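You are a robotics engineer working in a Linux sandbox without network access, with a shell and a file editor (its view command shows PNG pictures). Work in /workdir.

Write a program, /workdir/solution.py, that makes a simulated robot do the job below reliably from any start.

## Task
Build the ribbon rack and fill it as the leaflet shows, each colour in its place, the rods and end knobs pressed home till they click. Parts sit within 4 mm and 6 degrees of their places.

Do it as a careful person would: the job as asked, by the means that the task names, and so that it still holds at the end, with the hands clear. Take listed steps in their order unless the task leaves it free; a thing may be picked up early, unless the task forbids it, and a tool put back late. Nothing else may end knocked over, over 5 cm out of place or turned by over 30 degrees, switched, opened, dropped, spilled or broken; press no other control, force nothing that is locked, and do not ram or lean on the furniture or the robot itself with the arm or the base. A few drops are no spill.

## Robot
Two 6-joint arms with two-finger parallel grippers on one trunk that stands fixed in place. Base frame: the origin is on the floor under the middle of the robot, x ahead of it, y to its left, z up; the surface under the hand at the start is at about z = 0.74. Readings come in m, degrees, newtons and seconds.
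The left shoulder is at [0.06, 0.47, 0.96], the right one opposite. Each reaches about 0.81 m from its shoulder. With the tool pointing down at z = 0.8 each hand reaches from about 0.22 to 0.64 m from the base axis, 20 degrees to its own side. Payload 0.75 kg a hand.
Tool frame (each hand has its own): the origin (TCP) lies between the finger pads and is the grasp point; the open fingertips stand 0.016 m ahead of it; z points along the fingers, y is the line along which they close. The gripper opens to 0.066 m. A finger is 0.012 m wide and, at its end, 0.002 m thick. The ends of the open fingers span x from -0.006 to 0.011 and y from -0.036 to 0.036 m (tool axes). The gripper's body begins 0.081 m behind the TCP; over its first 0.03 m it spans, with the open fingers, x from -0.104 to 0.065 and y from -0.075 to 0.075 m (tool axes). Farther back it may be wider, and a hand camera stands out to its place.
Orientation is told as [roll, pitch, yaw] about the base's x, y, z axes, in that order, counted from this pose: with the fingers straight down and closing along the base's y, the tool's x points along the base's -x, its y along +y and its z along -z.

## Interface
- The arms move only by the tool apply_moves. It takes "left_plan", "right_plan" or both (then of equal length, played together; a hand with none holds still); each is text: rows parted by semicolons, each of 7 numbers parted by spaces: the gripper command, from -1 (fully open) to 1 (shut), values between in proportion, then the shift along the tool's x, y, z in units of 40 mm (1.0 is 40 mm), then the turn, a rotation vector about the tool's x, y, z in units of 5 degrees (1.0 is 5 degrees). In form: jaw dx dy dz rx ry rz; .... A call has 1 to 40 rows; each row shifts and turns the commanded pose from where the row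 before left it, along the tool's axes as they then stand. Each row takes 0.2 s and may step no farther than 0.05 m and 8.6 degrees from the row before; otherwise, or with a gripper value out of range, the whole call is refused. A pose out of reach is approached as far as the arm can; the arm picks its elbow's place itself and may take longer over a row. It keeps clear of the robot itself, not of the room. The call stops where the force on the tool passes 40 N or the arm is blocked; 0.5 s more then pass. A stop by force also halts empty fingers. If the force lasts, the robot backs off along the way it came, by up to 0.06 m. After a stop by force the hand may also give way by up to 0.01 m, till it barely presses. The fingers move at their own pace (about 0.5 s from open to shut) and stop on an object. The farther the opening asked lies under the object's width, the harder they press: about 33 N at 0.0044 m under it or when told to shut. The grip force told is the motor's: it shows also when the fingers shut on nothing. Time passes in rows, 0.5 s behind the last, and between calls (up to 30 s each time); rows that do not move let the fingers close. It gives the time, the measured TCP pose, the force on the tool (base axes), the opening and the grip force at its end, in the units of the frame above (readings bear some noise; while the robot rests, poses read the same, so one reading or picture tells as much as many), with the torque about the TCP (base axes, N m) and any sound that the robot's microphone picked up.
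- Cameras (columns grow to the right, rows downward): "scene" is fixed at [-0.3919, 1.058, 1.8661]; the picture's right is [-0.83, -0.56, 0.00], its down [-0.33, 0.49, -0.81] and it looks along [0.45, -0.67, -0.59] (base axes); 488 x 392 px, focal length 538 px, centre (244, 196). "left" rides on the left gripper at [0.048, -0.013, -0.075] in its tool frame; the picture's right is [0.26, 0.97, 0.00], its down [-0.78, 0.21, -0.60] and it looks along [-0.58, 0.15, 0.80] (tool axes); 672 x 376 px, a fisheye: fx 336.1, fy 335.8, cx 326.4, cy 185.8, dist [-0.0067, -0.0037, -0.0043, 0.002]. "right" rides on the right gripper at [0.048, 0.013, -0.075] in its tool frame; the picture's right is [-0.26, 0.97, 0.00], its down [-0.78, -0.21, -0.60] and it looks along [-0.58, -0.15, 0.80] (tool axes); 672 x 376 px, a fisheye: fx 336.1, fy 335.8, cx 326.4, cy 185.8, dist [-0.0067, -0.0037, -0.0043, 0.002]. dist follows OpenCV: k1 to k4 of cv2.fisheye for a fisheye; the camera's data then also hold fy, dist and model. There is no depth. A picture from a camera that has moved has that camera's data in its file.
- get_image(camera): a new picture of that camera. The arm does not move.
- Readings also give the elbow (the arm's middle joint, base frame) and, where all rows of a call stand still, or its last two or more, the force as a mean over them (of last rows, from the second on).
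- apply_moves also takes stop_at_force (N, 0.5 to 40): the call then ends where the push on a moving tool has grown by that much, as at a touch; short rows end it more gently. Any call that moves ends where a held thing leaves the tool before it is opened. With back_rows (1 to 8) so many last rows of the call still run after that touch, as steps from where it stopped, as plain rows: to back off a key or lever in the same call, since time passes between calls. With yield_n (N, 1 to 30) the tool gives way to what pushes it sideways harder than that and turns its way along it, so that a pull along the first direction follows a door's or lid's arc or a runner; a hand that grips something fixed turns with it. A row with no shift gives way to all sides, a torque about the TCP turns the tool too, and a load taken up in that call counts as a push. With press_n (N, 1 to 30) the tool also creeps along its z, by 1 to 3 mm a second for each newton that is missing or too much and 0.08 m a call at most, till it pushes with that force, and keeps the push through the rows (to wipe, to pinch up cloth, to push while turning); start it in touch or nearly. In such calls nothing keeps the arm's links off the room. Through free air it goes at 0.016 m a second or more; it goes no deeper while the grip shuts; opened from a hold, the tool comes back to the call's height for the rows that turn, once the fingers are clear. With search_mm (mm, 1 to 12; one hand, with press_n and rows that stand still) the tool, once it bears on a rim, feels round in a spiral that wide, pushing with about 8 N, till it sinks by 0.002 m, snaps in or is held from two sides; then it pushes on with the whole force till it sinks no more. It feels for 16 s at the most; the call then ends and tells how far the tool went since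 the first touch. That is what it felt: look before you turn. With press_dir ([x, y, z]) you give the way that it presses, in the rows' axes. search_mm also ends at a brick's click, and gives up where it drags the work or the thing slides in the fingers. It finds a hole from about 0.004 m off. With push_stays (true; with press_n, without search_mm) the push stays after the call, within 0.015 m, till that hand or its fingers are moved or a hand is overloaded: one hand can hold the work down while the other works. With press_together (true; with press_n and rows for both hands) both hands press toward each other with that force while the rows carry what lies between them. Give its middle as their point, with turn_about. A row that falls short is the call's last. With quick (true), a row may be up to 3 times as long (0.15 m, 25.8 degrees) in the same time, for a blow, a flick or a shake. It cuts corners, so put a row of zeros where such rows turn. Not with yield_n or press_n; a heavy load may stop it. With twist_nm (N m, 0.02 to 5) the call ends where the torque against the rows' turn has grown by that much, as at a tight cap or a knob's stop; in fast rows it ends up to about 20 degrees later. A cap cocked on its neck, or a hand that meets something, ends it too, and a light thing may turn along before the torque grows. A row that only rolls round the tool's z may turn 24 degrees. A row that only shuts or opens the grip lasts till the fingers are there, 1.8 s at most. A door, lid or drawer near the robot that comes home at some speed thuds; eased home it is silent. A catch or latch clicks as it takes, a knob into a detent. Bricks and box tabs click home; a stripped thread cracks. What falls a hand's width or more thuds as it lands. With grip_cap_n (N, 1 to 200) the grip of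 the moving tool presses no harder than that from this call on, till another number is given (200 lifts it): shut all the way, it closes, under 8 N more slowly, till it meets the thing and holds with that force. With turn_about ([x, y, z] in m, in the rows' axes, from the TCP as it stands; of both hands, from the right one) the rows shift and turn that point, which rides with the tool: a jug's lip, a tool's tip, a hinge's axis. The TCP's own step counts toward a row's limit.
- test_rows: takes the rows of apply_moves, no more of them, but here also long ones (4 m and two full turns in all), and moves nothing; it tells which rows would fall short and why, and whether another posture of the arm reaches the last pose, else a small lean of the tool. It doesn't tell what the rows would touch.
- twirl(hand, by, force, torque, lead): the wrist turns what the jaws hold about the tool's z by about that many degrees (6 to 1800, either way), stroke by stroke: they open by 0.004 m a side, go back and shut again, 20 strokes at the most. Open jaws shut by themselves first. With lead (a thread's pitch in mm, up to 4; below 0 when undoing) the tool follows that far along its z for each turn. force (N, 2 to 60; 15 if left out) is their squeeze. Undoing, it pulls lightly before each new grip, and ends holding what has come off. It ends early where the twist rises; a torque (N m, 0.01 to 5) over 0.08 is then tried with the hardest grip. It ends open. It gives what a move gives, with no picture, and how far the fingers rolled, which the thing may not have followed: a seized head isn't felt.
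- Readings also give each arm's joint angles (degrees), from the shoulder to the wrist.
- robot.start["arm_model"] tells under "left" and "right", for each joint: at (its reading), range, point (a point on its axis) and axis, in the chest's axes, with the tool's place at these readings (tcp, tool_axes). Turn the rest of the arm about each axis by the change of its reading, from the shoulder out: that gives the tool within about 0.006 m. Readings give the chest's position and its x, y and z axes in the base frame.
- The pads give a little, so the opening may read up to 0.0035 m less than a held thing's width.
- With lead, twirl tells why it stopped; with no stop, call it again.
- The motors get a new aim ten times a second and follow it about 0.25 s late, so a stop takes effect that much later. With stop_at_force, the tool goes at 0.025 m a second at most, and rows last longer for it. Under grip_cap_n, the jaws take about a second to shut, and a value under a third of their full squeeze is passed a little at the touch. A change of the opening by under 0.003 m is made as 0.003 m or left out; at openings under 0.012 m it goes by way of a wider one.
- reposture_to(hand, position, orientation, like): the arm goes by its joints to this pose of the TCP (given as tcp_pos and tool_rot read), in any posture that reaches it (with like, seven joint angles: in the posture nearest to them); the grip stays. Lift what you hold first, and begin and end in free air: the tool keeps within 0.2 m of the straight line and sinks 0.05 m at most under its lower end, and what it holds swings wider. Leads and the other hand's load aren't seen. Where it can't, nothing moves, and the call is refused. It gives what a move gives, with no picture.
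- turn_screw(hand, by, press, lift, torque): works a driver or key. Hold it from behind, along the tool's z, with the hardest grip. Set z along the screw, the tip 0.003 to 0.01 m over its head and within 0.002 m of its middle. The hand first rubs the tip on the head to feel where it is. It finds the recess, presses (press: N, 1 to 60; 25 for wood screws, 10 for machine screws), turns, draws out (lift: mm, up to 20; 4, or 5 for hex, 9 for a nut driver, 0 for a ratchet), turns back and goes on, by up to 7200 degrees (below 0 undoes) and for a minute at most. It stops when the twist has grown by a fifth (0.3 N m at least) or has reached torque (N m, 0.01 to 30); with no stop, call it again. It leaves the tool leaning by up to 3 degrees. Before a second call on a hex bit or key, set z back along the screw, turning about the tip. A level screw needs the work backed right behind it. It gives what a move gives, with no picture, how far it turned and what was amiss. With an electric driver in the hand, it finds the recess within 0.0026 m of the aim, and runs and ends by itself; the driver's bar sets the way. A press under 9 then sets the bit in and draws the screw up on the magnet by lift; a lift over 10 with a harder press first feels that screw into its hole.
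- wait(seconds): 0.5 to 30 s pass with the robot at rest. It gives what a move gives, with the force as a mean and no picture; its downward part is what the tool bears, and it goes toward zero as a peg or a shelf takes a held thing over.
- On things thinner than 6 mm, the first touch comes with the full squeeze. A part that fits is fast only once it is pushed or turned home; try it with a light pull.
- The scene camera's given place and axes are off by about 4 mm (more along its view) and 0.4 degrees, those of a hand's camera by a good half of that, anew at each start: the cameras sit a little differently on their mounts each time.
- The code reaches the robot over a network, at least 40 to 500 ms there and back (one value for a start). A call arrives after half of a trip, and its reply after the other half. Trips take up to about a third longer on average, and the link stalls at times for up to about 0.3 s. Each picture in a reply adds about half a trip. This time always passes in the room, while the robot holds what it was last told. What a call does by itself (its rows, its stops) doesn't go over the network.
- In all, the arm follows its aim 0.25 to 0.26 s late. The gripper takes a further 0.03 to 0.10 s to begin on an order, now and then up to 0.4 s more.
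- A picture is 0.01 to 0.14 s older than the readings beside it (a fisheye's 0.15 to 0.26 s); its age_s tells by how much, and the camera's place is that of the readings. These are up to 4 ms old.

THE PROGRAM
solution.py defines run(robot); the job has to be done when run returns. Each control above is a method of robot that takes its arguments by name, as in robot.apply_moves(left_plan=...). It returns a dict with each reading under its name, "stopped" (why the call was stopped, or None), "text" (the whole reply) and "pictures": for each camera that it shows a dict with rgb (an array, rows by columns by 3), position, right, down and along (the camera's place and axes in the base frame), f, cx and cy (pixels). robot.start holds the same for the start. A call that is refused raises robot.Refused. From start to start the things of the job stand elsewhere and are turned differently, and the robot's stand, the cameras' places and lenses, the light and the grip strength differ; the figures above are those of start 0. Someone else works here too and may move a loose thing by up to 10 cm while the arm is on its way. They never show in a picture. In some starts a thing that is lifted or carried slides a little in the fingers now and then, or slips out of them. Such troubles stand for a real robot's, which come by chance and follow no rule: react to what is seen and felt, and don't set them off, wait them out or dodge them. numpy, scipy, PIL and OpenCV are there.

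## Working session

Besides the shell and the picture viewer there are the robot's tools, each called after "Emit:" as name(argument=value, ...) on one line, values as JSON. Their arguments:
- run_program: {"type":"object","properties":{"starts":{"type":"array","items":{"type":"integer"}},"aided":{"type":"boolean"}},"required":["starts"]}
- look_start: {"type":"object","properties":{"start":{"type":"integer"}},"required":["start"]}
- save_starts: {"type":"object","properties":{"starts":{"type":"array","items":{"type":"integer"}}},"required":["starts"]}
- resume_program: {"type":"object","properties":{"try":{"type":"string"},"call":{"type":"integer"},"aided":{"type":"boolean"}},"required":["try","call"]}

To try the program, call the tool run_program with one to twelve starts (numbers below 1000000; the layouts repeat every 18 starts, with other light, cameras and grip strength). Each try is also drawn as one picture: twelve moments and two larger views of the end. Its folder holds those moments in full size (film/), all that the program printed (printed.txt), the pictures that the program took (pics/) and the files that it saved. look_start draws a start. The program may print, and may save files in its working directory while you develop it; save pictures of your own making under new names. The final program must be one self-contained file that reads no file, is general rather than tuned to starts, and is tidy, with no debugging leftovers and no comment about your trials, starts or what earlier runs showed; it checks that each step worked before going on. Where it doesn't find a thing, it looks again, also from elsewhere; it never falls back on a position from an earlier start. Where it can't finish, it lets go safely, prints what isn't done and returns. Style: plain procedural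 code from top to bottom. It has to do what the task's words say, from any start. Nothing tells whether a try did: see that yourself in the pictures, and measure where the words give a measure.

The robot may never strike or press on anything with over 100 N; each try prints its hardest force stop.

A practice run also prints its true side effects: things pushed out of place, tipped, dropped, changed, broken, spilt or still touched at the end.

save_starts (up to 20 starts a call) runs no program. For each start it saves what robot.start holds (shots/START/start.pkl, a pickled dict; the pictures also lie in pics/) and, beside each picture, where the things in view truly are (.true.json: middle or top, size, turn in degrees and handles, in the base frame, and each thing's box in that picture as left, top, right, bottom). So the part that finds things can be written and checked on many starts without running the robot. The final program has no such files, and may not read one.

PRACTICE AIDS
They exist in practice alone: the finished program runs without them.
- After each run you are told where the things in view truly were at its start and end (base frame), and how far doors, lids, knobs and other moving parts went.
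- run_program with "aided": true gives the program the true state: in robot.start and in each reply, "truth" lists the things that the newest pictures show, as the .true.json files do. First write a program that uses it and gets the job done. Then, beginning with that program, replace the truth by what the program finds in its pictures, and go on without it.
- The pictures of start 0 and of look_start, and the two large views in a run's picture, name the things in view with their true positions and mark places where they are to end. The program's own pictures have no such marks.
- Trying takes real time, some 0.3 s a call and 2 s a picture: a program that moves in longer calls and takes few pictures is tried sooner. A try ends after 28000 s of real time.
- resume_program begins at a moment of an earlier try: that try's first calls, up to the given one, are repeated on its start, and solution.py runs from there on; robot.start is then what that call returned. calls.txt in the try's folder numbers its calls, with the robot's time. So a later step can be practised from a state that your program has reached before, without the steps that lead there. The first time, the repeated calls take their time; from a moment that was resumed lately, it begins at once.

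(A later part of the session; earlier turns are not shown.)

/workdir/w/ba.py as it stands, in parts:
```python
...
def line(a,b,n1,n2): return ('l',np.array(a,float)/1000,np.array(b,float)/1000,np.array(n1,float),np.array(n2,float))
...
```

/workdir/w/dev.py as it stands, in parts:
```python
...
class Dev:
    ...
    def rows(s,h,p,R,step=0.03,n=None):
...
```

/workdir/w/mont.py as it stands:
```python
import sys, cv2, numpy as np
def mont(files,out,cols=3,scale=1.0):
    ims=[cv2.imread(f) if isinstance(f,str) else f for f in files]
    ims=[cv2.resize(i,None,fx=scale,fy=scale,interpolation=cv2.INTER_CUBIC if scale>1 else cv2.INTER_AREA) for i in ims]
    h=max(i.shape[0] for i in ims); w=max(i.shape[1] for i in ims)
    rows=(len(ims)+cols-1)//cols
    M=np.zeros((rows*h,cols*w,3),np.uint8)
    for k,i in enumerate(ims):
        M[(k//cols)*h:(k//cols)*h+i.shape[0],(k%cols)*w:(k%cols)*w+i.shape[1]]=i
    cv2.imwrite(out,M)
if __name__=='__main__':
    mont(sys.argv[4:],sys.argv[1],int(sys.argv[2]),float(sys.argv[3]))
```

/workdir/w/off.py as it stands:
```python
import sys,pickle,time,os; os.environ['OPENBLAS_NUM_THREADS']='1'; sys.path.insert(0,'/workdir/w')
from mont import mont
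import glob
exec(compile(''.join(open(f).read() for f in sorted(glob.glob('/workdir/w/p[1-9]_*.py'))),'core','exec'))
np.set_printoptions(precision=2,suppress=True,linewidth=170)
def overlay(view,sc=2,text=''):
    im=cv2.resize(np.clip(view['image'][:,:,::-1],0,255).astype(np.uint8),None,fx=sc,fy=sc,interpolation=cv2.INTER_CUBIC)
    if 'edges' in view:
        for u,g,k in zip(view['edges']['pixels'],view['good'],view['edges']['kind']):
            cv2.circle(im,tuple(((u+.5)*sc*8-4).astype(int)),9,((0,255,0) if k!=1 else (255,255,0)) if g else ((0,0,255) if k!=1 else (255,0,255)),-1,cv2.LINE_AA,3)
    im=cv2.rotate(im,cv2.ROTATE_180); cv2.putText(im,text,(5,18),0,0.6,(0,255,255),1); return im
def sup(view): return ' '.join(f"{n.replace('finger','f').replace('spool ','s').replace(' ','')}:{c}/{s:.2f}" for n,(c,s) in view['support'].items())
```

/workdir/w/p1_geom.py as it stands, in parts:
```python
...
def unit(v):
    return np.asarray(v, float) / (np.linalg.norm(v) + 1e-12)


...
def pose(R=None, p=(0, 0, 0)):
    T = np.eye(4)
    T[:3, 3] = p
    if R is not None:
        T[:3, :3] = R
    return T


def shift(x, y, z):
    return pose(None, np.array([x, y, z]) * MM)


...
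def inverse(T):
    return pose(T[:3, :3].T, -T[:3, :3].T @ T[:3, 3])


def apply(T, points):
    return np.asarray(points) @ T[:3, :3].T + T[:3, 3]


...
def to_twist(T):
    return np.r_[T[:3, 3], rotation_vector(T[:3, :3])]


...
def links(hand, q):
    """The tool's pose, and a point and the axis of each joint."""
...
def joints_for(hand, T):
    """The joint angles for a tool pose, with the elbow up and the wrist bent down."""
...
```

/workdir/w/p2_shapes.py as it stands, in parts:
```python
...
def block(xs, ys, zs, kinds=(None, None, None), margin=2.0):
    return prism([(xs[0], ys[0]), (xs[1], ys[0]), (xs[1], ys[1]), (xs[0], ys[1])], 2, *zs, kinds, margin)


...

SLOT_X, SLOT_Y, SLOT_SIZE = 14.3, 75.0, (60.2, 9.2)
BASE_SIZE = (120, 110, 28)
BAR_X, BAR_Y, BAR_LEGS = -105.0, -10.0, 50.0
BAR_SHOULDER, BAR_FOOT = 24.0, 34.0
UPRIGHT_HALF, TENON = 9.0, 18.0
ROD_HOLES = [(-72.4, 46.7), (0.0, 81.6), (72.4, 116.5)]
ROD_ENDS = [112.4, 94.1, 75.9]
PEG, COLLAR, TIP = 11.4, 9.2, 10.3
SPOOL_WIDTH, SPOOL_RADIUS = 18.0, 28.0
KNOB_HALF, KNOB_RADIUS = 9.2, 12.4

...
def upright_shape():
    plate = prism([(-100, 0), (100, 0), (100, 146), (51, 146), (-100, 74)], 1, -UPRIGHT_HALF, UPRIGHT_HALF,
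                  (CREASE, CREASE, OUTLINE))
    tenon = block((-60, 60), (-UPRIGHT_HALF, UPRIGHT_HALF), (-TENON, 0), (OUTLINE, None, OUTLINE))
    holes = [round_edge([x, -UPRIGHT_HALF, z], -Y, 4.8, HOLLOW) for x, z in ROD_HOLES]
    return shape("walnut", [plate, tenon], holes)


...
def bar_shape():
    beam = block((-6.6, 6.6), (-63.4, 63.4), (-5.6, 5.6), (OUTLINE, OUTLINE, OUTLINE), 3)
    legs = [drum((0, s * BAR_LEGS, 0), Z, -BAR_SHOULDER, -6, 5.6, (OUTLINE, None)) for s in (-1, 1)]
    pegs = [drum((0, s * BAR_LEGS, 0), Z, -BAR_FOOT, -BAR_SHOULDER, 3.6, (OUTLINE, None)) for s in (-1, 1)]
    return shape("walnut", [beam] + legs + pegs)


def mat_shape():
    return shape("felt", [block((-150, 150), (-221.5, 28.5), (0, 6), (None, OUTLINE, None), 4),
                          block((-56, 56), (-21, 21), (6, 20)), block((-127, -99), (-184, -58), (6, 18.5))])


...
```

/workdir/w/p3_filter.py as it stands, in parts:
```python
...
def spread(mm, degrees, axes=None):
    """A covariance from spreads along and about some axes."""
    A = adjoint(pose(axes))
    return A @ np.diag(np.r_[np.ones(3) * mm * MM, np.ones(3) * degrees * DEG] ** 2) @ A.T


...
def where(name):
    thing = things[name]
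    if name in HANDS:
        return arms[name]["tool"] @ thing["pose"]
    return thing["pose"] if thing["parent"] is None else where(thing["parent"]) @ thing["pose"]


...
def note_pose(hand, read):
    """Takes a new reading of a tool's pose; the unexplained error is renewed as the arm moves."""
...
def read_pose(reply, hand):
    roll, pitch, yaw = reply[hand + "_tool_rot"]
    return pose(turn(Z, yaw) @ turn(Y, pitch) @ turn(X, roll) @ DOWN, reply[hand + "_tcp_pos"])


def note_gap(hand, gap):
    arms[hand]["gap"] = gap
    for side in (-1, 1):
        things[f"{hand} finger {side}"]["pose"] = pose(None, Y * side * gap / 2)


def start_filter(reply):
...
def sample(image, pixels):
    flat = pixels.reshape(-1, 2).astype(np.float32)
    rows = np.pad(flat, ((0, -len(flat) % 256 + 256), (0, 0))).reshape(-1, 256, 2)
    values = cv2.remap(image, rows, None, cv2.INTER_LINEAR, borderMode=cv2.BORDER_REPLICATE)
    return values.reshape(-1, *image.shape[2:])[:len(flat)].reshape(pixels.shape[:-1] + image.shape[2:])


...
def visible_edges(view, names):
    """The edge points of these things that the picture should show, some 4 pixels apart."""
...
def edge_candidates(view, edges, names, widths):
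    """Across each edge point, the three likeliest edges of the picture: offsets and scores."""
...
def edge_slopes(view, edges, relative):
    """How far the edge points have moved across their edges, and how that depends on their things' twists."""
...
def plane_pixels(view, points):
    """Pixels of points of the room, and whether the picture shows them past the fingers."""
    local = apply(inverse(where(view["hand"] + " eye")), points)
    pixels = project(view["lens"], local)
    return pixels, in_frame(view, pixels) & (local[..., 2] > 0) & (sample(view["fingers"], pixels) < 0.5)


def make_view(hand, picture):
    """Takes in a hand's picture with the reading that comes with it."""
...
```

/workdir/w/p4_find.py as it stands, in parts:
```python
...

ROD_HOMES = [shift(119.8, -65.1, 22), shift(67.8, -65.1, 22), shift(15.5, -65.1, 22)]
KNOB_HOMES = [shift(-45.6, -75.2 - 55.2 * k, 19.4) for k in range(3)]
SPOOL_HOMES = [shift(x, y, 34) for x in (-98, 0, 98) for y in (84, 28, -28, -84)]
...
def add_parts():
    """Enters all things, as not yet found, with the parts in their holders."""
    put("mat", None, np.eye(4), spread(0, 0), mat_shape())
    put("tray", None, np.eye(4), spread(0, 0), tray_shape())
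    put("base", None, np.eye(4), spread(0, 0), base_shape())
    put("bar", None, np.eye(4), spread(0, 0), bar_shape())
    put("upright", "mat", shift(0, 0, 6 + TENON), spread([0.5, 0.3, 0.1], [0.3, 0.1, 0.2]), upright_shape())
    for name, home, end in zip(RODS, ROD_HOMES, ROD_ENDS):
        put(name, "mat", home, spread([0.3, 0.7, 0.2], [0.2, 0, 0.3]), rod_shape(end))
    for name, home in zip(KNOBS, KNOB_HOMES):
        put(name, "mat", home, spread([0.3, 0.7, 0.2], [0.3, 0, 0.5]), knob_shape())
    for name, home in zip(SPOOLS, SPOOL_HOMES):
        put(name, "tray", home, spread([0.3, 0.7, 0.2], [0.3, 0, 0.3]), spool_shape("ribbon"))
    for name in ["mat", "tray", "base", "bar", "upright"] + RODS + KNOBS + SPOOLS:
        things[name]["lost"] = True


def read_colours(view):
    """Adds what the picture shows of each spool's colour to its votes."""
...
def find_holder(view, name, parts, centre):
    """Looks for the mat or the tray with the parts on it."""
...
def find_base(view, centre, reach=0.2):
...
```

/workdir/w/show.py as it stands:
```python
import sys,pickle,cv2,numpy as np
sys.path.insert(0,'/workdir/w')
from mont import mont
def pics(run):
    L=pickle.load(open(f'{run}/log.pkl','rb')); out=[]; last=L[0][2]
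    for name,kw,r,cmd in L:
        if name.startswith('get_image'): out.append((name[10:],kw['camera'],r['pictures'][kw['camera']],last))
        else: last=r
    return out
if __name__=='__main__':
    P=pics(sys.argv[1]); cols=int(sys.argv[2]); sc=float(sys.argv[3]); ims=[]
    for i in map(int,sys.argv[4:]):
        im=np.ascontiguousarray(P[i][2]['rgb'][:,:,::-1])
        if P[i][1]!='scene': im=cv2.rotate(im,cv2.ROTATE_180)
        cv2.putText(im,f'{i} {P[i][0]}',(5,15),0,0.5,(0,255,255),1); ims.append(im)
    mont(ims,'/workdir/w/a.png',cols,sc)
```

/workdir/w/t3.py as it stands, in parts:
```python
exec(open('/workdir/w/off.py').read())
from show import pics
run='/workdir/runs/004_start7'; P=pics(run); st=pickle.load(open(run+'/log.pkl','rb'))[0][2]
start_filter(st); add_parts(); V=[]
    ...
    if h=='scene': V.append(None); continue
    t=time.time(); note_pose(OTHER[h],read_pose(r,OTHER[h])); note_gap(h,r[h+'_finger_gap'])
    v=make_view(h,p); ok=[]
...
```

View /workdir/w/a.png

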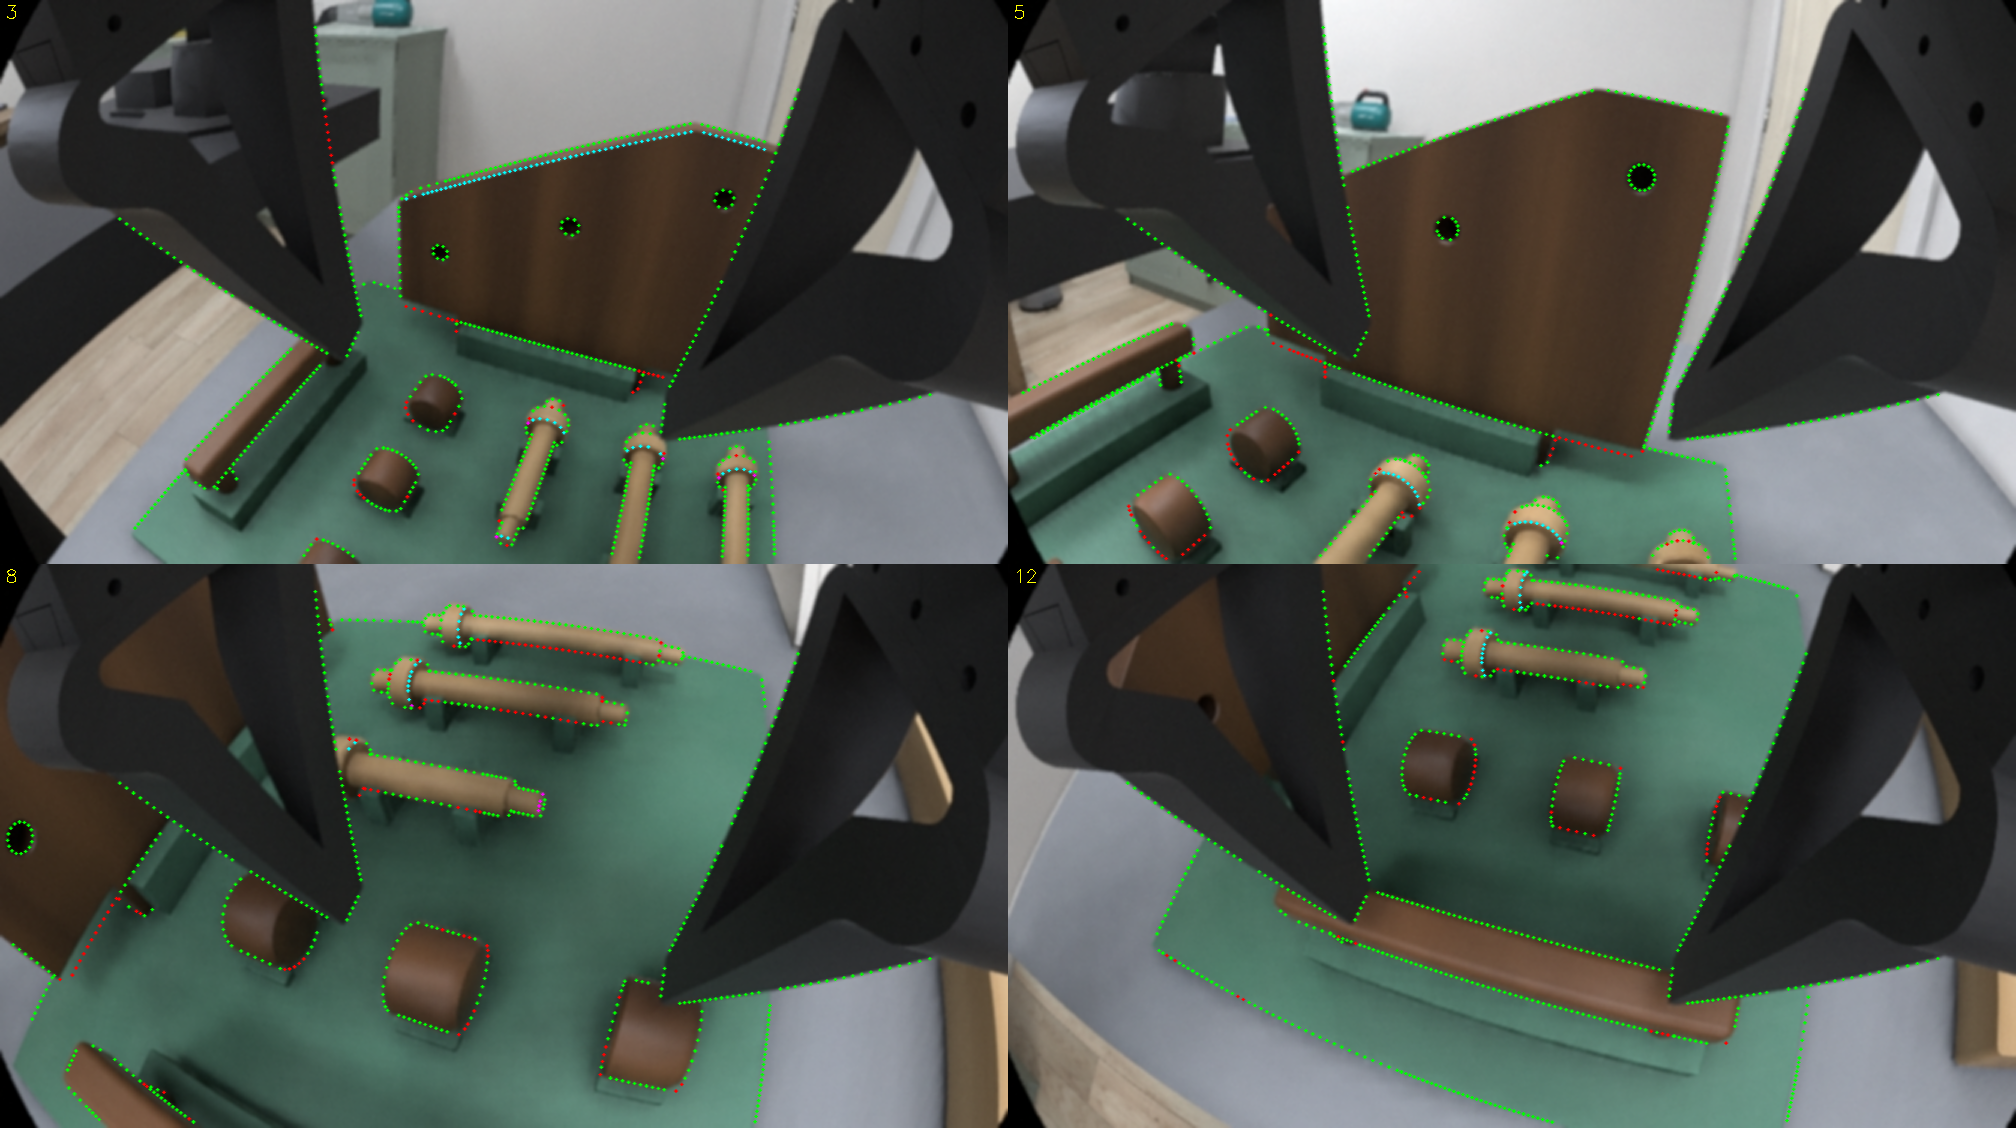

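```bash
cd /workdir/w; cat >> off.py <<'EOF'
class Geo:
    """collects edge residuals and solves for offsets of faces"""
    def __init__(s): s.rows=[]; s.cols={}
    def add(s,v,width=6):
        if 'edges' not in v: return
        names=v['names']; e=visible_edges(v,names); eye=v['hand']+' eye'
        off,sc=edge_candidates(v,e,names,np.full(len(e['kind']),float(width)))
        sl=edge_slopes(v,e,[on(eye,n) for n in names])[1][:,:3]*MM
        for i in range(len(sc)):
            n=names[e['thing'][i]]
            if 'finger' in n or sc[i,0]<0.3 or sc[i,1]>0.7*sc[i,0]: continue
            E=things[n]['shape']['edges']; p=e['local'][i]; d=np.linalg.norm(E[:,:3]-p,axis=1); k=d.argmin(); p=p/MM; kind=n.split()[0]; row={}
            def radial():
                if kind=='bar': c=np.array([0,np.sign(p[1])*50,p[2]])
                elif kind=='upright': c=min([np.array([x,p[1],z]) for x,z in ROD_HOLES],key=lambda c:np.linalg.norm(c-p))
                elif kind=='base': c=np.array([BAR_X,BAR_Y+np.sign(p[1]-BAR_Y)*BAR_LEGS,0])
                else: c=np.array([0,p[1],0])
                return c,unit(p-c),np.linalg.norm(p-c)
            if d[k]<1e-7: faces=[E[k,6:9],E[k,9:12]]
            else: faces=[None]
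            for j,f in enumerate(faces):
                c,u,r=radial()
                if f is None or (j==1 and abs(abs(f@u)-1)<1e-4 and r<30 and (kind in('rod','knob','spool') or r<6)):
                    row[kind,'r',round(r,1)]=sl[i]@u
                    if kind in('upright','base'):
                        for a in ((0,2) if kind=='upright' else (0,1)): row[kind,'hole%.0f,%.0f'%(c[0],c[1]),'xyz'[a]]=sl[i][a]
                else:
                    g=f*np.sign(f[abs(f).argmax()]); row[kind,str(g.round(1)+0),round(g@p,1)]=sl[i]@g
            s.rows.append((row,off[i,0]))
    def solve(s,only=None):
        keys=sorted({k for r,_ in s.rows for k in r},key=str); ix={k:i for i,k in enumerate(keys)}
        A=np.zeros((len(s.rows),len(keys))); b=np.array([o for _,o in s.rows])
        for i,(r,_) in enumerate(s.rows):
            for k,x in r.items(): A[i,ix[k]]=x
        x=np.zeros(len(keys))
        for c in (5,3,2,1,.6,.6):
            w=1/(1+((b-A@x)/c)**2)**2; H=A.T@(A*w[:,None])+np.eye(len(keys))*0.3; x=np.linalg.solve(H,A.T@(w*b))
        sd=np.sqrt(np.diag(np.linalg.inv(H))); last=None
        for k,d,e in zip(keys,x,sd):
            if e<0.6 and (not only or k[0] in only):
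                if k[0]!=last: print('\n'+k[0],end=': '); last=k[0]
                print(k[1],k[2],'%+.2f'%d,end=' | ')
        print()
EOF
cat > t4.py <<'EOF'
exec(open('/workdir/w/off.py').read())
from show import pics
run='/workdir/runs/004_start7'; P=pics(run); st=pickle.load(open(run+'/log.pkl','rb'))[0][2]
G=Geo()
for rng in (range(1,21),range(21,32)):
  start_filter(st); add_parts()
  for rep in range(2):
    for j in rng:
        tag,h,p,r=P[j]
        note_pose(OTHER[h],read_pose(r,OTHER[h])); note_gap(h,r[h+'_finger_gap'])
        v=make_view(h,p); ok=[]
        if h=='left' and things['mat']['lost']:
            ok.append(find_holder(v,'mat',['upright']+RODS+KNOBS,[0.46,0.35]))
            if ok[-1]: put('bar','mat',shift(-112.7,-121,40),spread([.3,.3,.3],.3))
        elif h=='right' and things['tray']['lost']: ok.append(find_holder(v,'tray',SPOOLS,[0.45,-0.38]))
        elif things['base']['lost'] and j in(16,25): ok.append(find_base(v,[0.45,-0.08]))
        if not any(ok): fit(v)
        if h=='right' and not things['tray']['lost']: read_colours(v)
        if rep: G.add(v)
  for n in (['upright','bar']+RODS+KNOBS if h=='left' else SPOOLS[::3]): print(n,to_twist(things[n]['pose'])*np.r_[[1e3]*3,[57.3]*3])
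  print(things[h+' eye']['pose'][:3,3]*1000, to_twist(inverse(READ_MOUNT[h])@things[h+' eye']['pose'])[3:]*57.3, arms[h]['errors'][:10]*57.3, arms[h]['errors'][10:16]*1e3)
G.solve()
EOF
python3 t4.py
```

```text
upright [ 0.33 -0.35 24.07  0.09 -0.01  0.06]
bar [-112.33 -121.41   41.22   -0.03    0.35   -0.04]
rod 1 [120.14 -65.34  22.03   0.05  -0.    -0.  ]
rod 2 [ 68.1  -65.29  22.04  -0.06  -0.    -0.04]
rod 3 [ 15.85 -65.13  21.99  -0.08   0.     0.07]
knob 1 [-45.19 -75.67  19.35   0.01  -0.    -0.2 ]
knob 2 [ -45.25 -130.92   19.42    0.1    -0.      0.01]
knob 3 [ -45.36 -185.75   19.26   -0.08   -0.     -0.06]
[ 45.04 -14.88 -74.71] [-0.19  0.22  0.17] [ 0.52  0.31  0.35 -1.69  0.48  0.87  0.04  0.46  0.15  0.06] [-1.08 -4.06  2.01  0.2  -0.01  0.95]
spool 1 [-98.02  84.34  33.7   -0.17  -0.    -0.02]
spool 4 [-97.96 -83.96  33.91  -0.15   0.     0.01]
spool 7 [  0.19 -28.06  33.96  -0.06   0.    -0.04]
spool 10 [97.94 28.29 34.2  -0.2  -0.   -0.17]
[ 47.49  13.16 -74.74] [-0.1  -0.1   0.09] [-1.51  0.33 -0.11  2.68  1.8  -2.91  0.33  0.19 -0.21 -0.01] [ 5.44 -4.74 -0.24 -0.07  0.34 -0.51]

bar: [0. 0. 1.] -5.6 -0.05 | [0. 0. 1.] 5.6 +0.11 | [0. 1. 0.] -63.4 -0.05 | [0. 1. 0.] 63.4 +0.60 | [1. 0. 0.] -6.6 +0.03 | [1. 0. 0.] 6.6 +0.02 | r 5.6 +0.15 | 
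base: [0. 0. 1.] -28.0 +2.36 | [0. 0. 1.] 0.0 +0.01 | [0. 1. 0.] -110.0 -0.03 | [0. 1. 0.] 110.0 +0.00 | [0. 1. 0.] 65.8 +0.07 | [0. 1. 0.] 84.2 +0.06 | [1. 0. 0.] -120.0 -0.07 | [1. 0. 0.] -45.9 +0.20 | [1. 0. 0.] 120.0 +0.09 | [1. 0. 0.] 74.5 -0.15 | hole-105,-60 x -0.50 | hole-105,-60 y +0.21 | hole-105,40 x -0.25 | hole-105,40 y +0.01 | r 3.4 -0.06 | 
knob: [0. 1. 0.] -9.2 +0.58 | [0. 1. 0.] 9.2 -0.26 | r 12.4 +0.17 | 
mat: [0. 0. 1.] 6.0 -0.56 | [0. 1. 0.] -221.5 -0.18 | [0. 1. 0.] 28.5 +0.64 | [1. 0. 0.] -150.0 -0.46 | [1. 0. 0.] 150.0 +0.37 | 
rod: [0. 1. 0.] -102.1 +0.11 | [0. 1. 0.] -112.4 -0.10 | [0. 1. 0.] -65.6 +0.48 | [0. 1. 0.] -75.9 +0.39 | [0. 1. 0.] -83.8 +0.07 | [0. 1. 0.] -9.2 -0.00 | [0. 1. 0.] -94.1 +0.12 | [0. 1. 0.] 0.0 -0.18 | [0. 1. 0.] 11.4 -0.08 | r 10.2 -0.03 | r 3.8 +0.07 | r 4.9 +0.01 | r 6.0 -0.00 | 
spool: [0. 1. 0.] -9.0 -0.11 | [0. 1. 0.] 9.0 +0.05 | r 28.0 -0.08 | r 7.7 +0.11 | 
tray: [0. 0. 1.] 0.0 +0.40 | [0. 0. 1.] 6.0 -0.19 | [0. 1. 0.] -120.0 -0.01 | [0. 1. 0.] 120.0 +0.06 | [1. 0. 0.] -150.0 -0.09 | [1. 0. 0.] 150.0 +0.17 | 
upright: [-0.4  0.   0.9] 109.8 +0.04 | [0. 0. 1.] 0.0 +0.12 | [0. 0. 1.] 146.0 -0.15 | [0. 1. 0.] -9.0 -0.10 | [0. 1. 0.] 9.0 -0.28 | [1. 0. 0.] -100.0 +0.16 | [1. 0. 0.] -60.0 +0.13 | [1. 0. 0.] 100.0 -0.06 | [1. 0. 0.] 60.0 -0.59 | hole-72,-9 x -0.02 | hole-72,-9 z +0.05 | hole0,-9 x -0.04 | hole0,-9 z +0.12 | hole72,-9 x -0.06 | hole72,-9 z +0.10 | r 4.8 +0.07 | 
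```

```bash
cd /workdir/w; python3 - <<'EOF'
import json
t=json.load(open('/workdir/shots/7/pics/000_scene.true.json'))
for o in (t if isinstance(t,list) else t['things']):
    if 'spool' not in o['name']: print(o)
EOF
cat > t5.py <<'EOF'
exec(open('/workdir/w/off.py').read())
from show import pics
run='/workdir/runs/004_start7'; P=pics(run); st=pickle.load(open(run+'/log.pkl','rb'))[0][2]
start_filter(st); add_parts(); ims=[]
for j in range(1,9):
        tag,h,p,r=P[j]
        note_pose(OTHER[h],read_pose(r,OTHER[h])); note_gap(h,r[h+'_finger_gap'])
        v=make_view(h,p); ok=[]
        if things['mat']['lost']: find_holder(v,'mat',['upright']+RODS+KNOBS,[0.46,0.35])
        else: fit(v)
        if j in(3,4,5,6):
            xs=np.arange(-110,110,0.125); zs=np.arange(12,-22,-0.125)
            g=np.stack(np.broadcast_arrays(xs[None,:],-9.,zs[:,None]),-1)*MM
            px,sh=plane_pixels(v,apply(where('upright'),g)); im=np.clip(sample(v['image'],px)*2,0,255).astype(np.uint8)[:,:,::-1].copy()
            for z in (0,4):
              for x in range(0,1760,80): cv2.line(im,(x,int((12-z)*8)),(x+20,int((12-z)*8)),(0,255,255),1)
            ims.append(im)
mont(ims,'/workdir/w/a.png',1,1)
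EOF
python3 t5.py
```

```text
{'name': 'rack base', 'centre': [0.439, -0.089, 0.754], 'size': [0.22, 0.24, 0.028], 'yaw': -92.0, 'tilt': 0, 'foot_top_z': [0.74, 0.768], 'box': [194, 134, 298, 241]}
{'name': 'rack upright', 'centre': [0.447, 0.315, 0.828], 'size': [0.2, 0.164, 0.018], 'yaw': -3.0, 'tilt': 90, 'foot_top_z': [0.746, 0.91], 'box': [51, 150, 84, 241]}
{'name': 'guide bar', 'centre': [0.329, 0.202, 0.768], 'size': [0.128, 0.014, 0.04], 'yaw': -93.0, 'tilt': 0, 'foot_top_z': [0.748, 0.788], 'box': [102, 243, 159, 257]}
{'name': 'long rod', 'centre': [0.56, 0.195, 0.762], 'size': [0.022, 0.022, 0.124], 'yaw': -3.0, 'tilt': 90, 'foot_top_z': [0.75, 0.774], 'box': [99, 156, 145, 168]}
```

View /workdir/w/a.png

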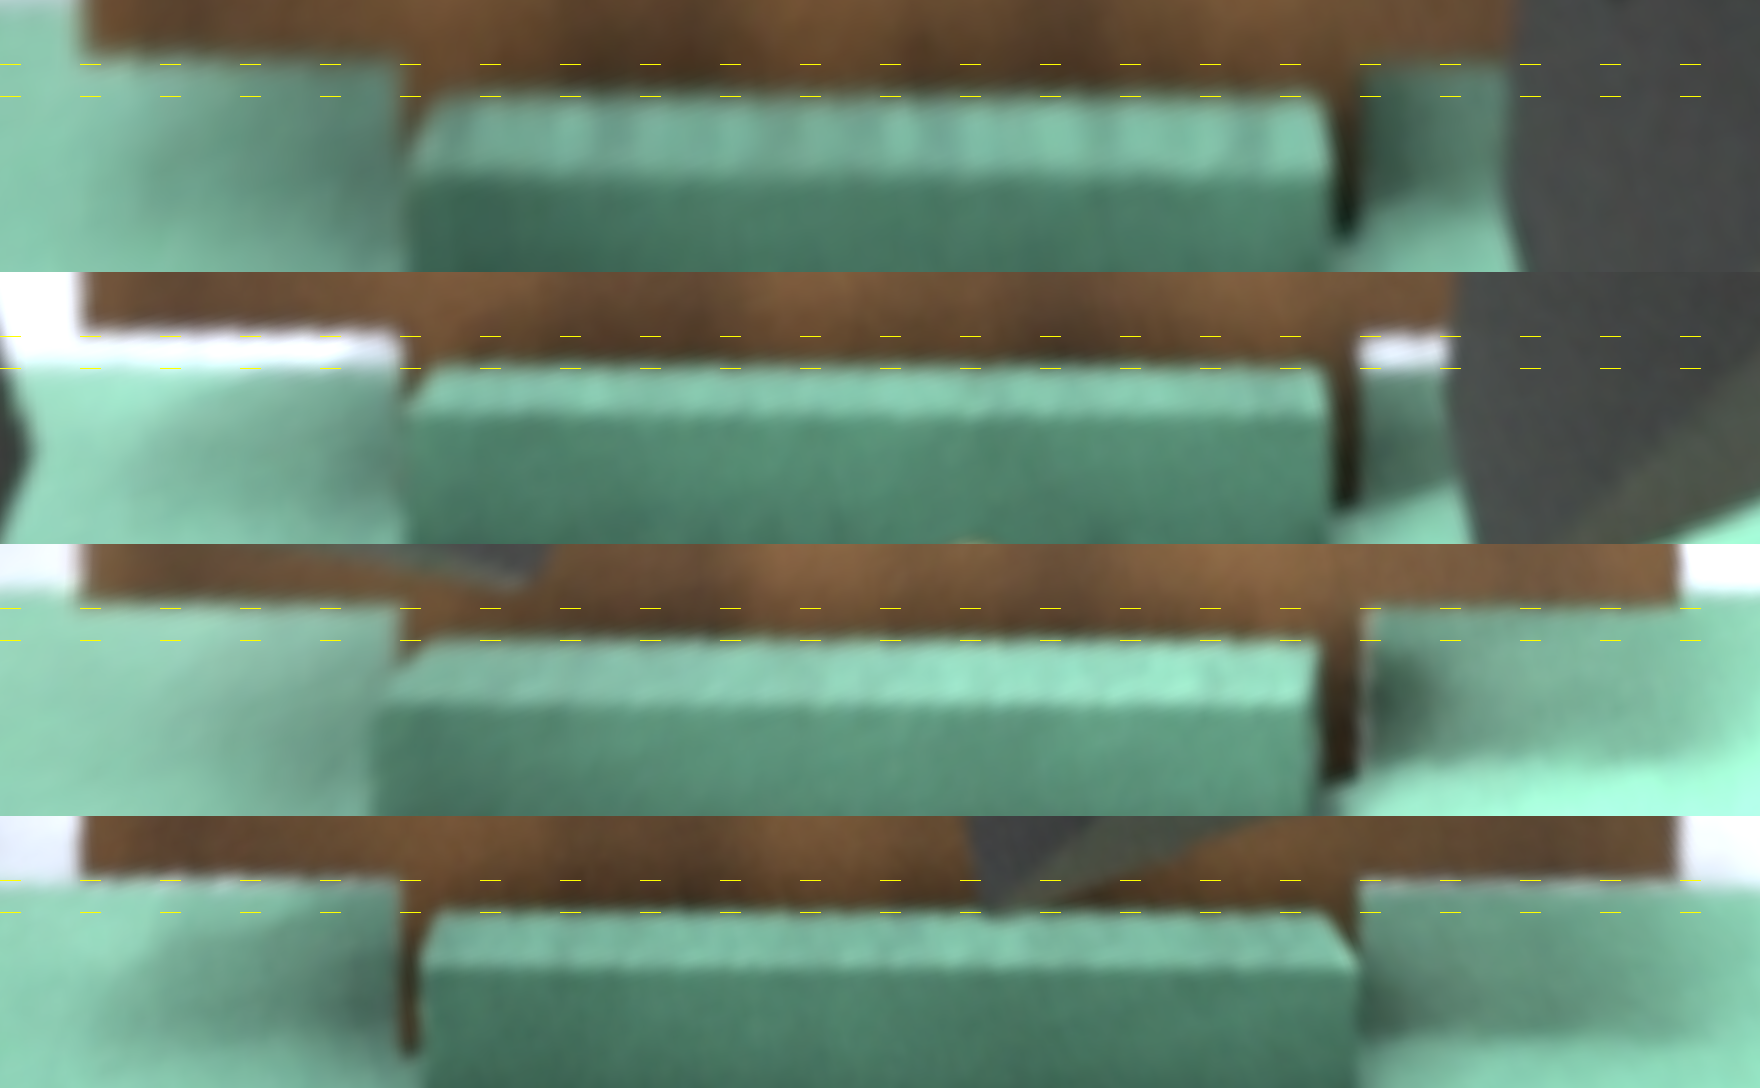

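```bash
cd /workdir/w; python3 - <<'EOF'
s=open('p2_shapes.py').read()
s=s.replace("UPRIGHT_HALF, TENON = 9.0, 18.0","UPRIGHT_HALF, TENON = 8.9, 22.3").replace("[(-72.4, 46.7), (0.0, 81.6), (72.4, 116.5)]","[(-72.5, 42.4), (0.0, 77.4), (72.4, 112.3)]")
s=s.replace("(100, 146), (51, 146), (-100, 74)","(100, 141.6), (51, 141.6), (-100, 69.7)").replace("block((-60, 60), (-UPRIGHT_HALF","block((-59.7, 59.7), (-UPRIGHT_HALF")
s=s.replace("[112.4, 94.1, 75.9]","[112.4, 93.9, 75.4]").replace("9.2, 12.4","8.9, 12.5").replace("(60.2, 9.2)","(60.05, 9.2)").replace("BAR_X, BAR_Y, BAR_LEGS = -105.0","BAR_X, BAR_Y, BAR_LEGS = -105.4")
s=s.replace("(-63.4, 63.4)","(-63.7, 63.7)").replace("(-21, 21), (6, 20)","(-21, 21), (6, 24.5)").replace("-6, 5.6,","-6, 5.75,")
open('p2_shapes.py','w').write(s)
s=open('p4_find.py').read()
s=s.replace("shift(119.8, -65.1, 22), shift(67.8, -65.1, 22), shift(15.5, -65.1, 22)","shift(120.1 - 52.1 * k, -65.3, 22) for k in range(3)").replace("shift(-45.6, -75.2 - 55.2 * k, 19.4)","shift(-45.3, -75.6 - 55.1 * k, 19.4)").replace("shift(0, 0, 6 + TENON)","shift(0.3, -0.4, 6 + TENON)")
open('p4_find.py','w').write(s)
EOF
sed -i 's/shift(-112.7,-121,40),spread(\[.3,.3,.3\],.3)/shift(-112.3,-121.3,42),spread([.5,.5,.5],.5)/' t4.py; python3 t4.py | grep -v spool
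cat > t6.py <<'EOF'
exec(open('/workdir/w/off.py').read())
L=pickle.load(open('/workdir/runs/004_start7/log.pkl','rb'))
D=[];prev={}
for name,kw,r,cmd in L:
    if not name.startswith(('apply','wait')): continue
    for h in HANDS:
        qm=joints_for(h,read_pose(r,h)); qr=np.delete(r[h+'_joint angles'],2); qc=joints_for(h,pose(cmd[h][1],cmd[h][0]))
        T,P,A=links(h,qm); tau=np.einsum('ij,ij->i',A,np.cross(T[:3,3]-P,r[h+'_wrist_force'])+r[h+'_wrist_torque'])
        if h+'_plan' in kw or name.startswith('wait'):
            if h in prev: D.append(np.r_[qc-qm,tau,qm-prev[h]]); 
            if h in prev and len(sys.argv)>1: print(name[12:22].ljust(10),h[0],'%.1f'%r['clock'],qc-qm,tau,qm-prev[h],(qr-qm).round(1))
        prev[h]=qm
D=np.array(D)
for j in range(6):
    ok=abs(D[:,j])<2.5; k,c=np.polyfit(D[ok,j]*DEG,D[ok,6+j],1); print(j,'kp %.1f c %.2f res %.2f'%(k,c,np.std(D[ok,6+j]-k*D[ok,j]*DEG-c)),'up %.2f dn %.2f'%(np.median(D[ok&(D[:,12+j]>.3),j]),np.median(D[ok&(D[:,12+j]<-.3),j])))
EOF
python3 t6.py 1 | cut -c1-190 | tail -48
```

```text
upright [ 0.4  -0.57 28.43  0.12  0.04  0.05]
bar [-112.14 -121.4    41.63   -0.08    0.47   -0.06]
rod 1 [120.25 -65.38  22.02   0.03  -0.    -0.02]
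rod 2 [ 68.15 -65.45  22.15  -0.08  -0.    -0.03]
rod 3 [ 15.95 -65.34  22.16  -0.1    0.     0.04]
knob 1 [-45.04 -75.59  19.45  -0.01  -0.    -0.16]
knob 2 [ -45.11 -130.84   19.57    0.05   -0.     -0.03]
knob 3 [ -45.17 -185.77   19.47   -0.09   -0.      0.06]
[ 45.04 -14.88 -74.71] [-0.19  0.21  0.17] [ 0.45  0.25  0.37 -1.69  0.47  0.85 -0.    0.43  0.01 -0.06] [-2.   -4.64  2.61  0.14 -0.04  1.37]
[ 47.49  13.16 -74.74] [-0.1  -0.1   0.09] [-1.5   0.33 -0.11  2.68  1.8  -2.91  0.34  0.18 -0.2  -0.  ] [ 5.45 -4.76 -0.34 -0.07  0.33 -0.57]

bar: [0. 0. 1.] -5.6 -0.10 | [0. 0. 1.] 5.6 +0.05 | [0. 1. 0.] -63.7 +0.17 | [0. 1. 0.] 63.7 +0.05 | [1. 0. 0.] -6.6 +0.02 | [1. 0. 0.] 6.6 -0.04 | r 5.7 +0.01 | 
base: [0. 0. 1.] -28.0 +2.36 | [0. 0. 1.] 0.0 +0.01 | [0. 1. 0.] -110.0 -0.03 | [0. 1. 0.] 110.0 +0.00 | [0. 1. 0.] 65.8 +0.08 | [0. 1. 0.] 84.2 +0.05 | [1. 0. 0.] -120.0 -0.08 | [1. 0. 0.] -45.8 +0.13 | [1. 0. 0.] 120.0 +0.06 | [1. 0. 0.] 74.4 -0.01 | hole-105,-60 x -0.14 | hole-105,-60 y +0.19 | hole-105,40 x +0.12 | hole-105,40 y -0.02 | r 3.4 -0.03 | 
knob: [0. 1. 0.] -8.9 +0.42 | [0. 1. 0.] 8.9 -0.16 | r 12.5 +0.13 | 
mat: [0. 0. 1.] 6.0 -0.35 | [0. 1. 0.] -221.5 -0.11 | [0. 1. 0.] 28.5 +0.37 | [1. 0. 0.] -150.0 -0.34 | [1. 0. 0.] 150.0 +0.22 | 
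rod: [0. 1. 0.] -102.1 +0.16 | [0. 1. 0.] -112.4 -0.06 | [0. 1. 0.] -65.1 +0.06 | [0. 1. 0.] -75.4 +0.08 | [0. 1. 0.] -83.6 -0.01 | [0. 1. 0.] -9.2 +0.05 | [0. 1. 0.] -93.9 +0.09 | [0. 1. 0.] 0.0 -0.16 | [0. 1. 0.] 11.4 -0.03 | r 10.2 -0.02 | r 3.8 +0.05 | r 4.9 -0.01 | r 6.0 -0.01 | 
tray: [0. 0. 1.] 0.0 +0.40 | [0. 0. 1.] 6.0 -0.20 | [0. 1. 0.] -120.0 -0.01 | [0. 1. 0.] 120.0 +0.06 | [1. 0. 0.] -150.0 -0.09 | [1. 0. 0.] 150.0 +0.19 | 
upright: [-0.4  0.   0.9] 105.9 +0.06 | [0. 0. 1.] 0.0 +0.00 | [0. 0. 1.] 141.6 -0.08 | [0. 1. 0.] -8.9 -0.08 | [0. 1. 0.] 8.9 -0.15 | [1. 0. 0.] -100.0 +0.18 | [1. 0. 0.] -59.7 -0.16 | [1. 0. 0.] 100.0 -0.06 | [1. 0. 0.] 59.7 +0.08 | hole-72,-9 x +0.10 | hole-72,-9 z +0.07 | hole0,-9 x -0.05 | hole0,-9 z +0.06 | hole72,-9 x -0.03 | hole72,-9 z +0.02 | r 4.8 +0.07 | 
fr         r 104.1 [-0.33 -1.45 -0.47  0.62  0.07 -0.48] [0.4  1.62 1.76 0.31 0.61 0.  ] [-0.21 -0.06 -0.28  0.09 -0.08 -0.31] [ 0.   0.  -0.1 -0.   0.1 -0.1]
fr         r 105.4 [-0.28 -0.63 -0.37  0.66  0.01 -0.37] [-0.05  1.23  2.19  0.18  1.12 -0.  ] [-0.56 -0.01 -1.51  0.11  0.55 -0.79] [-0.   0.  -0.1  0.1  0.  -0.1]
fr         r 106.7 [-0.03 -0.15 -0.42  0.68  0.16 -0.25] [-0.08  0.79  2.14  0.15  1.27 -0.03] [-0.02 -0.03 -0.74 -0.03  0.23  0.04] [-0.   0.1 -0.1  0.1  0.2 -0.1]
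fr         r 108.0 [ 0.09  0.   -0.32  0.65  0.08 -0.06] [-1.04  0.48  2.25 -0.14  1.54 -0.03] [ 0.11  0.31 -0.9   0.03  0.46 -0.03] [-0.  -0.  -0.   0.1  0.1 -0.1]
fr         r 109.2 [ 0.03  0.06 -0.37  0.64  0.08 -0.02] [-0.33  0.54  2.29  0.04  1.53 -0.04] [ 0.28  0.41 -0.76  0.01  0.38  0.1 ] [-0.   0.  -0.1  0.1  0.1 -0.1]
fr         r 110.5 [-0.01 -0.07 -0.14  0.7  -0.12 -0.06] [-0.75  0.59  2.1  -0.04  1.38 -0.01] [ 0.27  0.59 -1.06 -0.06  0.6   0.19] [ 0.  -0.   0.   0.1 -0.  -0.2]
fr         r 111.8 [ 0.1   0.14 -0.54  0.63  0.18  0.04] [-0.42  1.04  2.41  0.03  1.43 -0.03] [ 0.11  0.27 -0.44  0.07  0.11  0.04] [ 0.   0.1 -0.2  0.1  0.2 -0.1]
fr         r 113.0 [ 0.04  0.1  -0.49  0.64  0.15 -0.01] [ 0.08  1.09  2.39  0.23  1.41 -0.02] [ 0.5   1.01 -1.77 -0.01  0.85  0.33] [ 0.   0.1 -0.1  0.1  0.1 -0. ]
fr         r 114.3 [-0.19 -0.38  0.34  0.64 -0.24 -0.16] [-0.32 -1.09 -1.45 -0.24 -0.63  0.02] [ 0.01 -0.01  0.03 -0.   -0.02  0.02] [-0.   0.1 -0.1  0.1  0.1 -0.1]
fr         r 115.6 [-0.32 -0.88  0.41  0.61 -0.38 -0.27] [ 0.57 -1.15 -1.76 -0.04 -0.87 -0.02] [-0.09  0.02  0.79  0.04 -0.27 -0.04] [-0.   0.1 -0.1  0.   0.  -0. ]
fr         r 116.9 [-0.32 -1.43  0.71  0.67 -0.52 -0.44] [ 0.56 -0.42 -1.59 -0.02 -1.04 -0.03] [-0.22  0.07  0.54 -0.07 -0.26  0.03] [ 0.  -0.   0.1  0.1 -0.  -0.2]
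fr         r 118.2 [-0.36 -1.83  0.5   0.65 -0.47 -0.49] [ 0.35 -0.55 -2.07 -0.07 -1.38  0.02] [-0.19 -0.07  1.04  0.03 -0.45 -0.1 ] [-0.  -0.  -0.1  0.1  0.1 -0.2]
fr         r 119.5 [-0.39 -2.28  0.79  0.62 -0.57 -0.44] [-0.01 -0.34 -2.23 -0.24 -1.53  0.  ] [-0.2  -0.01  0.52  0.03 -0.29 -0.2 ] [-0.  -0.   0.1  0.   0.  -0.1]
fr         r 120.7 [-0.35 -2.22  0.45  0.72 -0.38 -0.5 ] [ 0.47 -0.02 -1.76 -0.01 -1.33 -0.  ] [-0.27 -0.52  1.13 -0.1  -0.58 -0.1 ] [-0.  -0.  -0.   0.1  0.1 -0.2]
fr         r 122.0 [-0.29 -2.19  0.47  0.65 -0.33 -0.41] [ 0.25 -0.51 -2.26 -0.13 -1.49  0.02] [-0.29 -0.48  0.77  0.07 -0.42 -0.25] [-0.1 -0.  -0.   0.1  0.1 -0.1]
fr         r 123.3 [-0.3  -2.13  0.47  0.73 -0.47 -0.44] [ 0.5  -0.13 -2.28 -0.04 -1.65  0.02] [-0.22 -0.51  0.78 -0.07 -0.24 -0.13] [-0.   0.1 -0.1  0.1  0.  -0.2]
fr         r 124.5 [-0.29 -2.17  0.53  0.74 -0.48 -0.44] [ 0.55  0.17 -2.    0.   -1.54  0.02] [-0.24 -0.4   0.71 -0.   -0.35 -0.17] [-0.1 -0.  -0.   0.1 -0.  -0.2]
fr         r 125.8 [-0.31 -2.08  0.31  0.71 -0.28 -0.47] [ 0.68  0.23 -1.71  0.1  -1.31  0.01] [-0.46 -0.96  1.72  0.05 -0.91 -0.32] [-0.   0.  -0.   0.1  0.1 -0.2]
fr         r 127.1 [ 0.07 -1.17 -0.33  0.67  0.1  -0.04] [-0.31  1.53  1.78  0.04  0.68 -0.05] [ 0.1  -0.04 -0.86  0.01  0.34 -0.08] [-0.  -0.  -0.1  0.1  0.1 -0.1]
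fr         r 128.4 [ 0.14 -0.32 -0.29  0.59 -0.    0.14] [-0.8   1.07  2.3  -0.07  1.31 -0.01] [ 0.4   0.03 -1.58  0.07  0.83  0.15] [-0.  -0.   0.  -0.   0.  -0.1]
fr         r 129.6 [ 0.13 -0.5  -0.12  0.61 -0.02  0.03] [-0.19  0.81  1.69  0.09  0.9  -0.02] [ 0.01  0.   -0.46  0.03  0.47  0.  ] [ 0.1  0.1 -0.  -0.   0.1 -0.1]
fr         r 130.9 [ 0.03 -0.64 -0.32  0.71  0.08 -0.17] [-0.23  1.23  1.92  0.12  0.91 -0.01] [ 0.09 -0.03 -0.08 -0.05  0.35  0.09] [-0.   0.1 -0.1  0.1  0.1 -0.1]
fr         r 132.2 [ 0.01 -0.78 -0.54  0.71  0.15 -0.26] [ 0.11  1.26  1.63  0.17  0.66 -0.03] [ 0.03 -0.03 -0.08  0.05  0.4  -0.02] [-0.1  0.1 -0.1  0.1  0.1 -0.1]
fr         r 133.5 [ 0.01 -0.98 -0.17  0.7  -0.04 -0.31] [-0.38  1.09  1.72  0.02  0.8  -0.  ] [ 0.    0.03 -0.67  0.05  0.65 -0.05] [-0.1 -0.  -0.1  0.1  0.1 -0.2]
fr         r 134.7 [-0.03 -1.16 -0.12  0.7  -0.06 -0.37] [-0.57  1.23  1.73 -0.02  0.8   0.03] [ 0.04  0.02 -0.37  0.05  0.49 -0.06] [ 0.  -0.  -0.   0.1  0.1 -0.1]
fr         r 136.0 [-0.01 -1.4  -0.2   0.69 -0.02 -0.39] [-0.17  1.49  1.66  0.13  0.58  0.  ] [-0.03 -0.07 -0.56  0.1   0.89 -0.2 ] [ 0.   0.  -0.1  0.1  0.1 -0.1]
fr         r 137.3 [-0.01 -1.27  0.26  0.63 -0.6  -0.26] [-0.21  0.69  0.78 -0.02  0.4   0.02] [ 0.01  0.02 -0.13  0.01  0.11 -0.02] [ 0.   0.  -0.   0.1 -0.  -0.1]
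fr         r 138.6 [-0.04 -1.08  0.54  0.58 -0.4  -0.09] [ 0.2  -0.48 -1.22  0.01 -0.67  0.03] [ 0.03 -0.03  0.04  0.01 -0.66 -0.06] [-0.   0.  -0.1  0.1  0.  -0. ]
fr         r 139.8 [-0.07 -0.95  0.83  0.58 -0.54 -0.04] [-0.19 -0.63 -1.25 -0.2  -0.63 -0.02] [ 0.03  0.03  0.03 -0.05 -0.33  0.06] [-0.   0.  -0.1  0.1  0.1 -0.1]
fr         r 141.1 [-0.03 -0.75  0.85  0.51 -0.52  0.07] [ 0.4  -1.1  -1.65 -0.02 -0.77  0.02] [-0.04 -0.03  0.29  0.03 -0.48 -0.  ] [ 0.   0.  -0.1  0.1  0.1 -0.1]
fr         r 142.4 [-0.08 -0.62  0.52  0.52 -0.49 -0.03] [-0.05 -0.81 -1.52 -0.14 -0.77  0.01] [ 0.05  0.04  0.62 -0.06 -0.5   0.21] [-0.  -0.  -0.1  0.1  0.1 -0.1]
fr         r 143.7 [-0.02 -0.44  0.49  0.44 -0.4   0.09] [-0.09 -0.69 -1.18 -0.13 -0.55 -0.  ] [-0.06 -0.    0.32  0.03 -0.54 -0.  ] [ 0.   0.  -0.1  0.   0.1 -0. ]
fr         r 144.9 [-0.07 -0.31  0.72  0.47 -0.51  0.  ] [ 0.07 -1.27 -1.25 -0.13 -0.36  0.  ] [ 0.04  0.05  0.05 -0.07 -0.35  0.19] [-0.  -0.   0.   0.1  0.  -0.1]
fr         r 146.2 [-0.05 -0.13  0.47  0.47 -0.43  0.  ] [-0.29 -1.35 -1.48 -0.22 -0.49 -0.  ] [-0.02  0.    0.53 -0.05 -0.53  0.11] [-0.  -0.  -0.1  0.   0.1 -0. ]
fr         r 147.5 [-0.08  0.03  0.47  0.5  -0.48 -0.11] [ 0.42 -1.52 -1.41  0.02 -0.38 -0.  ] [ 0.03  0.03  0.26 -0.08 -0.4   0.22] [-0.   0.  -0.1  0.1  0.1 -0.1]
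fr         r 148.8 [-0.07  0.03  0.47  0.41 -0.38  0.03] [ 0.23 -0.88 -0.97 -0.   -0.3  -0.  ] [-0.01  0.39  0.52 -0.02 -0.99  0.08] [-0.   0.  -0.1  0.   0.  -0.1]
fr         r 150.0 [-0.05 -0.35 -0.06  0.61  0.08 -0.22] [-0.03  0.5   0.92  0.07  0.43 -0.02] [-0.01 -0.    0.01 -0.09  0.43  0.03] [-0.   0.  -0.1  0.1  0.  -0.1]
fr         r 151.3 [-0.07 -0.72 -0.45  0.75  0.1  -0.44] [-0.08  1.51  1.85  0.14  0.73  0.01] [ 0.02 -0.   -0.16 -0.04  0.88 -0.  ] [-0.   0.  -0.1  0.2  0.1 -0.1]
           r 153.2 [-0.06 -0.77 -0.14  0.65 -0.07 -0.32] [-0.7   1.4   1.84 -0.    0.81  0.02] [-0.02  0.05 -0.31  0.1   0.17 -0.11] [-0.  -0.  -0.   0.1  0.1 -0. ]
           r 155.3 [-0.07 -0.81 -0.01  0.64 -0.16 -0.32] [-0.28  0.24  0.59  0.    0.42  0.02] [ 0.01  0.04 -0.13  0.01  0.09 -0.01] [-0.  -0.   0.1  0.  -0.  -0. ]
           r 157.4 [-0.11 -0.8  -0.    0.73 -0.13 -0.39] [-0.23  0.61  0.63 -0.05  0.29 -0.03] [ 0.04 -0.01 -0.01 -0.09 -0.04  0.07] [ 0.  -0.   0.   0.1  0.  -0.1]
           r 159.6 [-0.09 -0.77  0.01  0.66 -0.08 -0.33] [-0.2   0.45  0.62  0.    0.33 -0.02] [-0.02 -0.03 -0.01  0.08 -0.04 -0.06] [ 0.1 -0.   0.   0.1  0.1 -0. ]
0 kp -31.9 c -0.05 res 0.37 up 0.12 dn -0.14
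1 kp 11.2 c 0.40 res 0.78 up 0.32 dn -1.52
2 kp -201.3 c 0.41 res 0.78 up 0.47 dn -0.42
3 kp -0.8 c 0.01 res 0.13 up -0.16 dn -0.21
4 kp 144.1 c 0.45 res 0.91 up 0.08 dn -0.38
5 kp -0.2 c -0.00 res 0.02 up 0.05 dn -0.30
```

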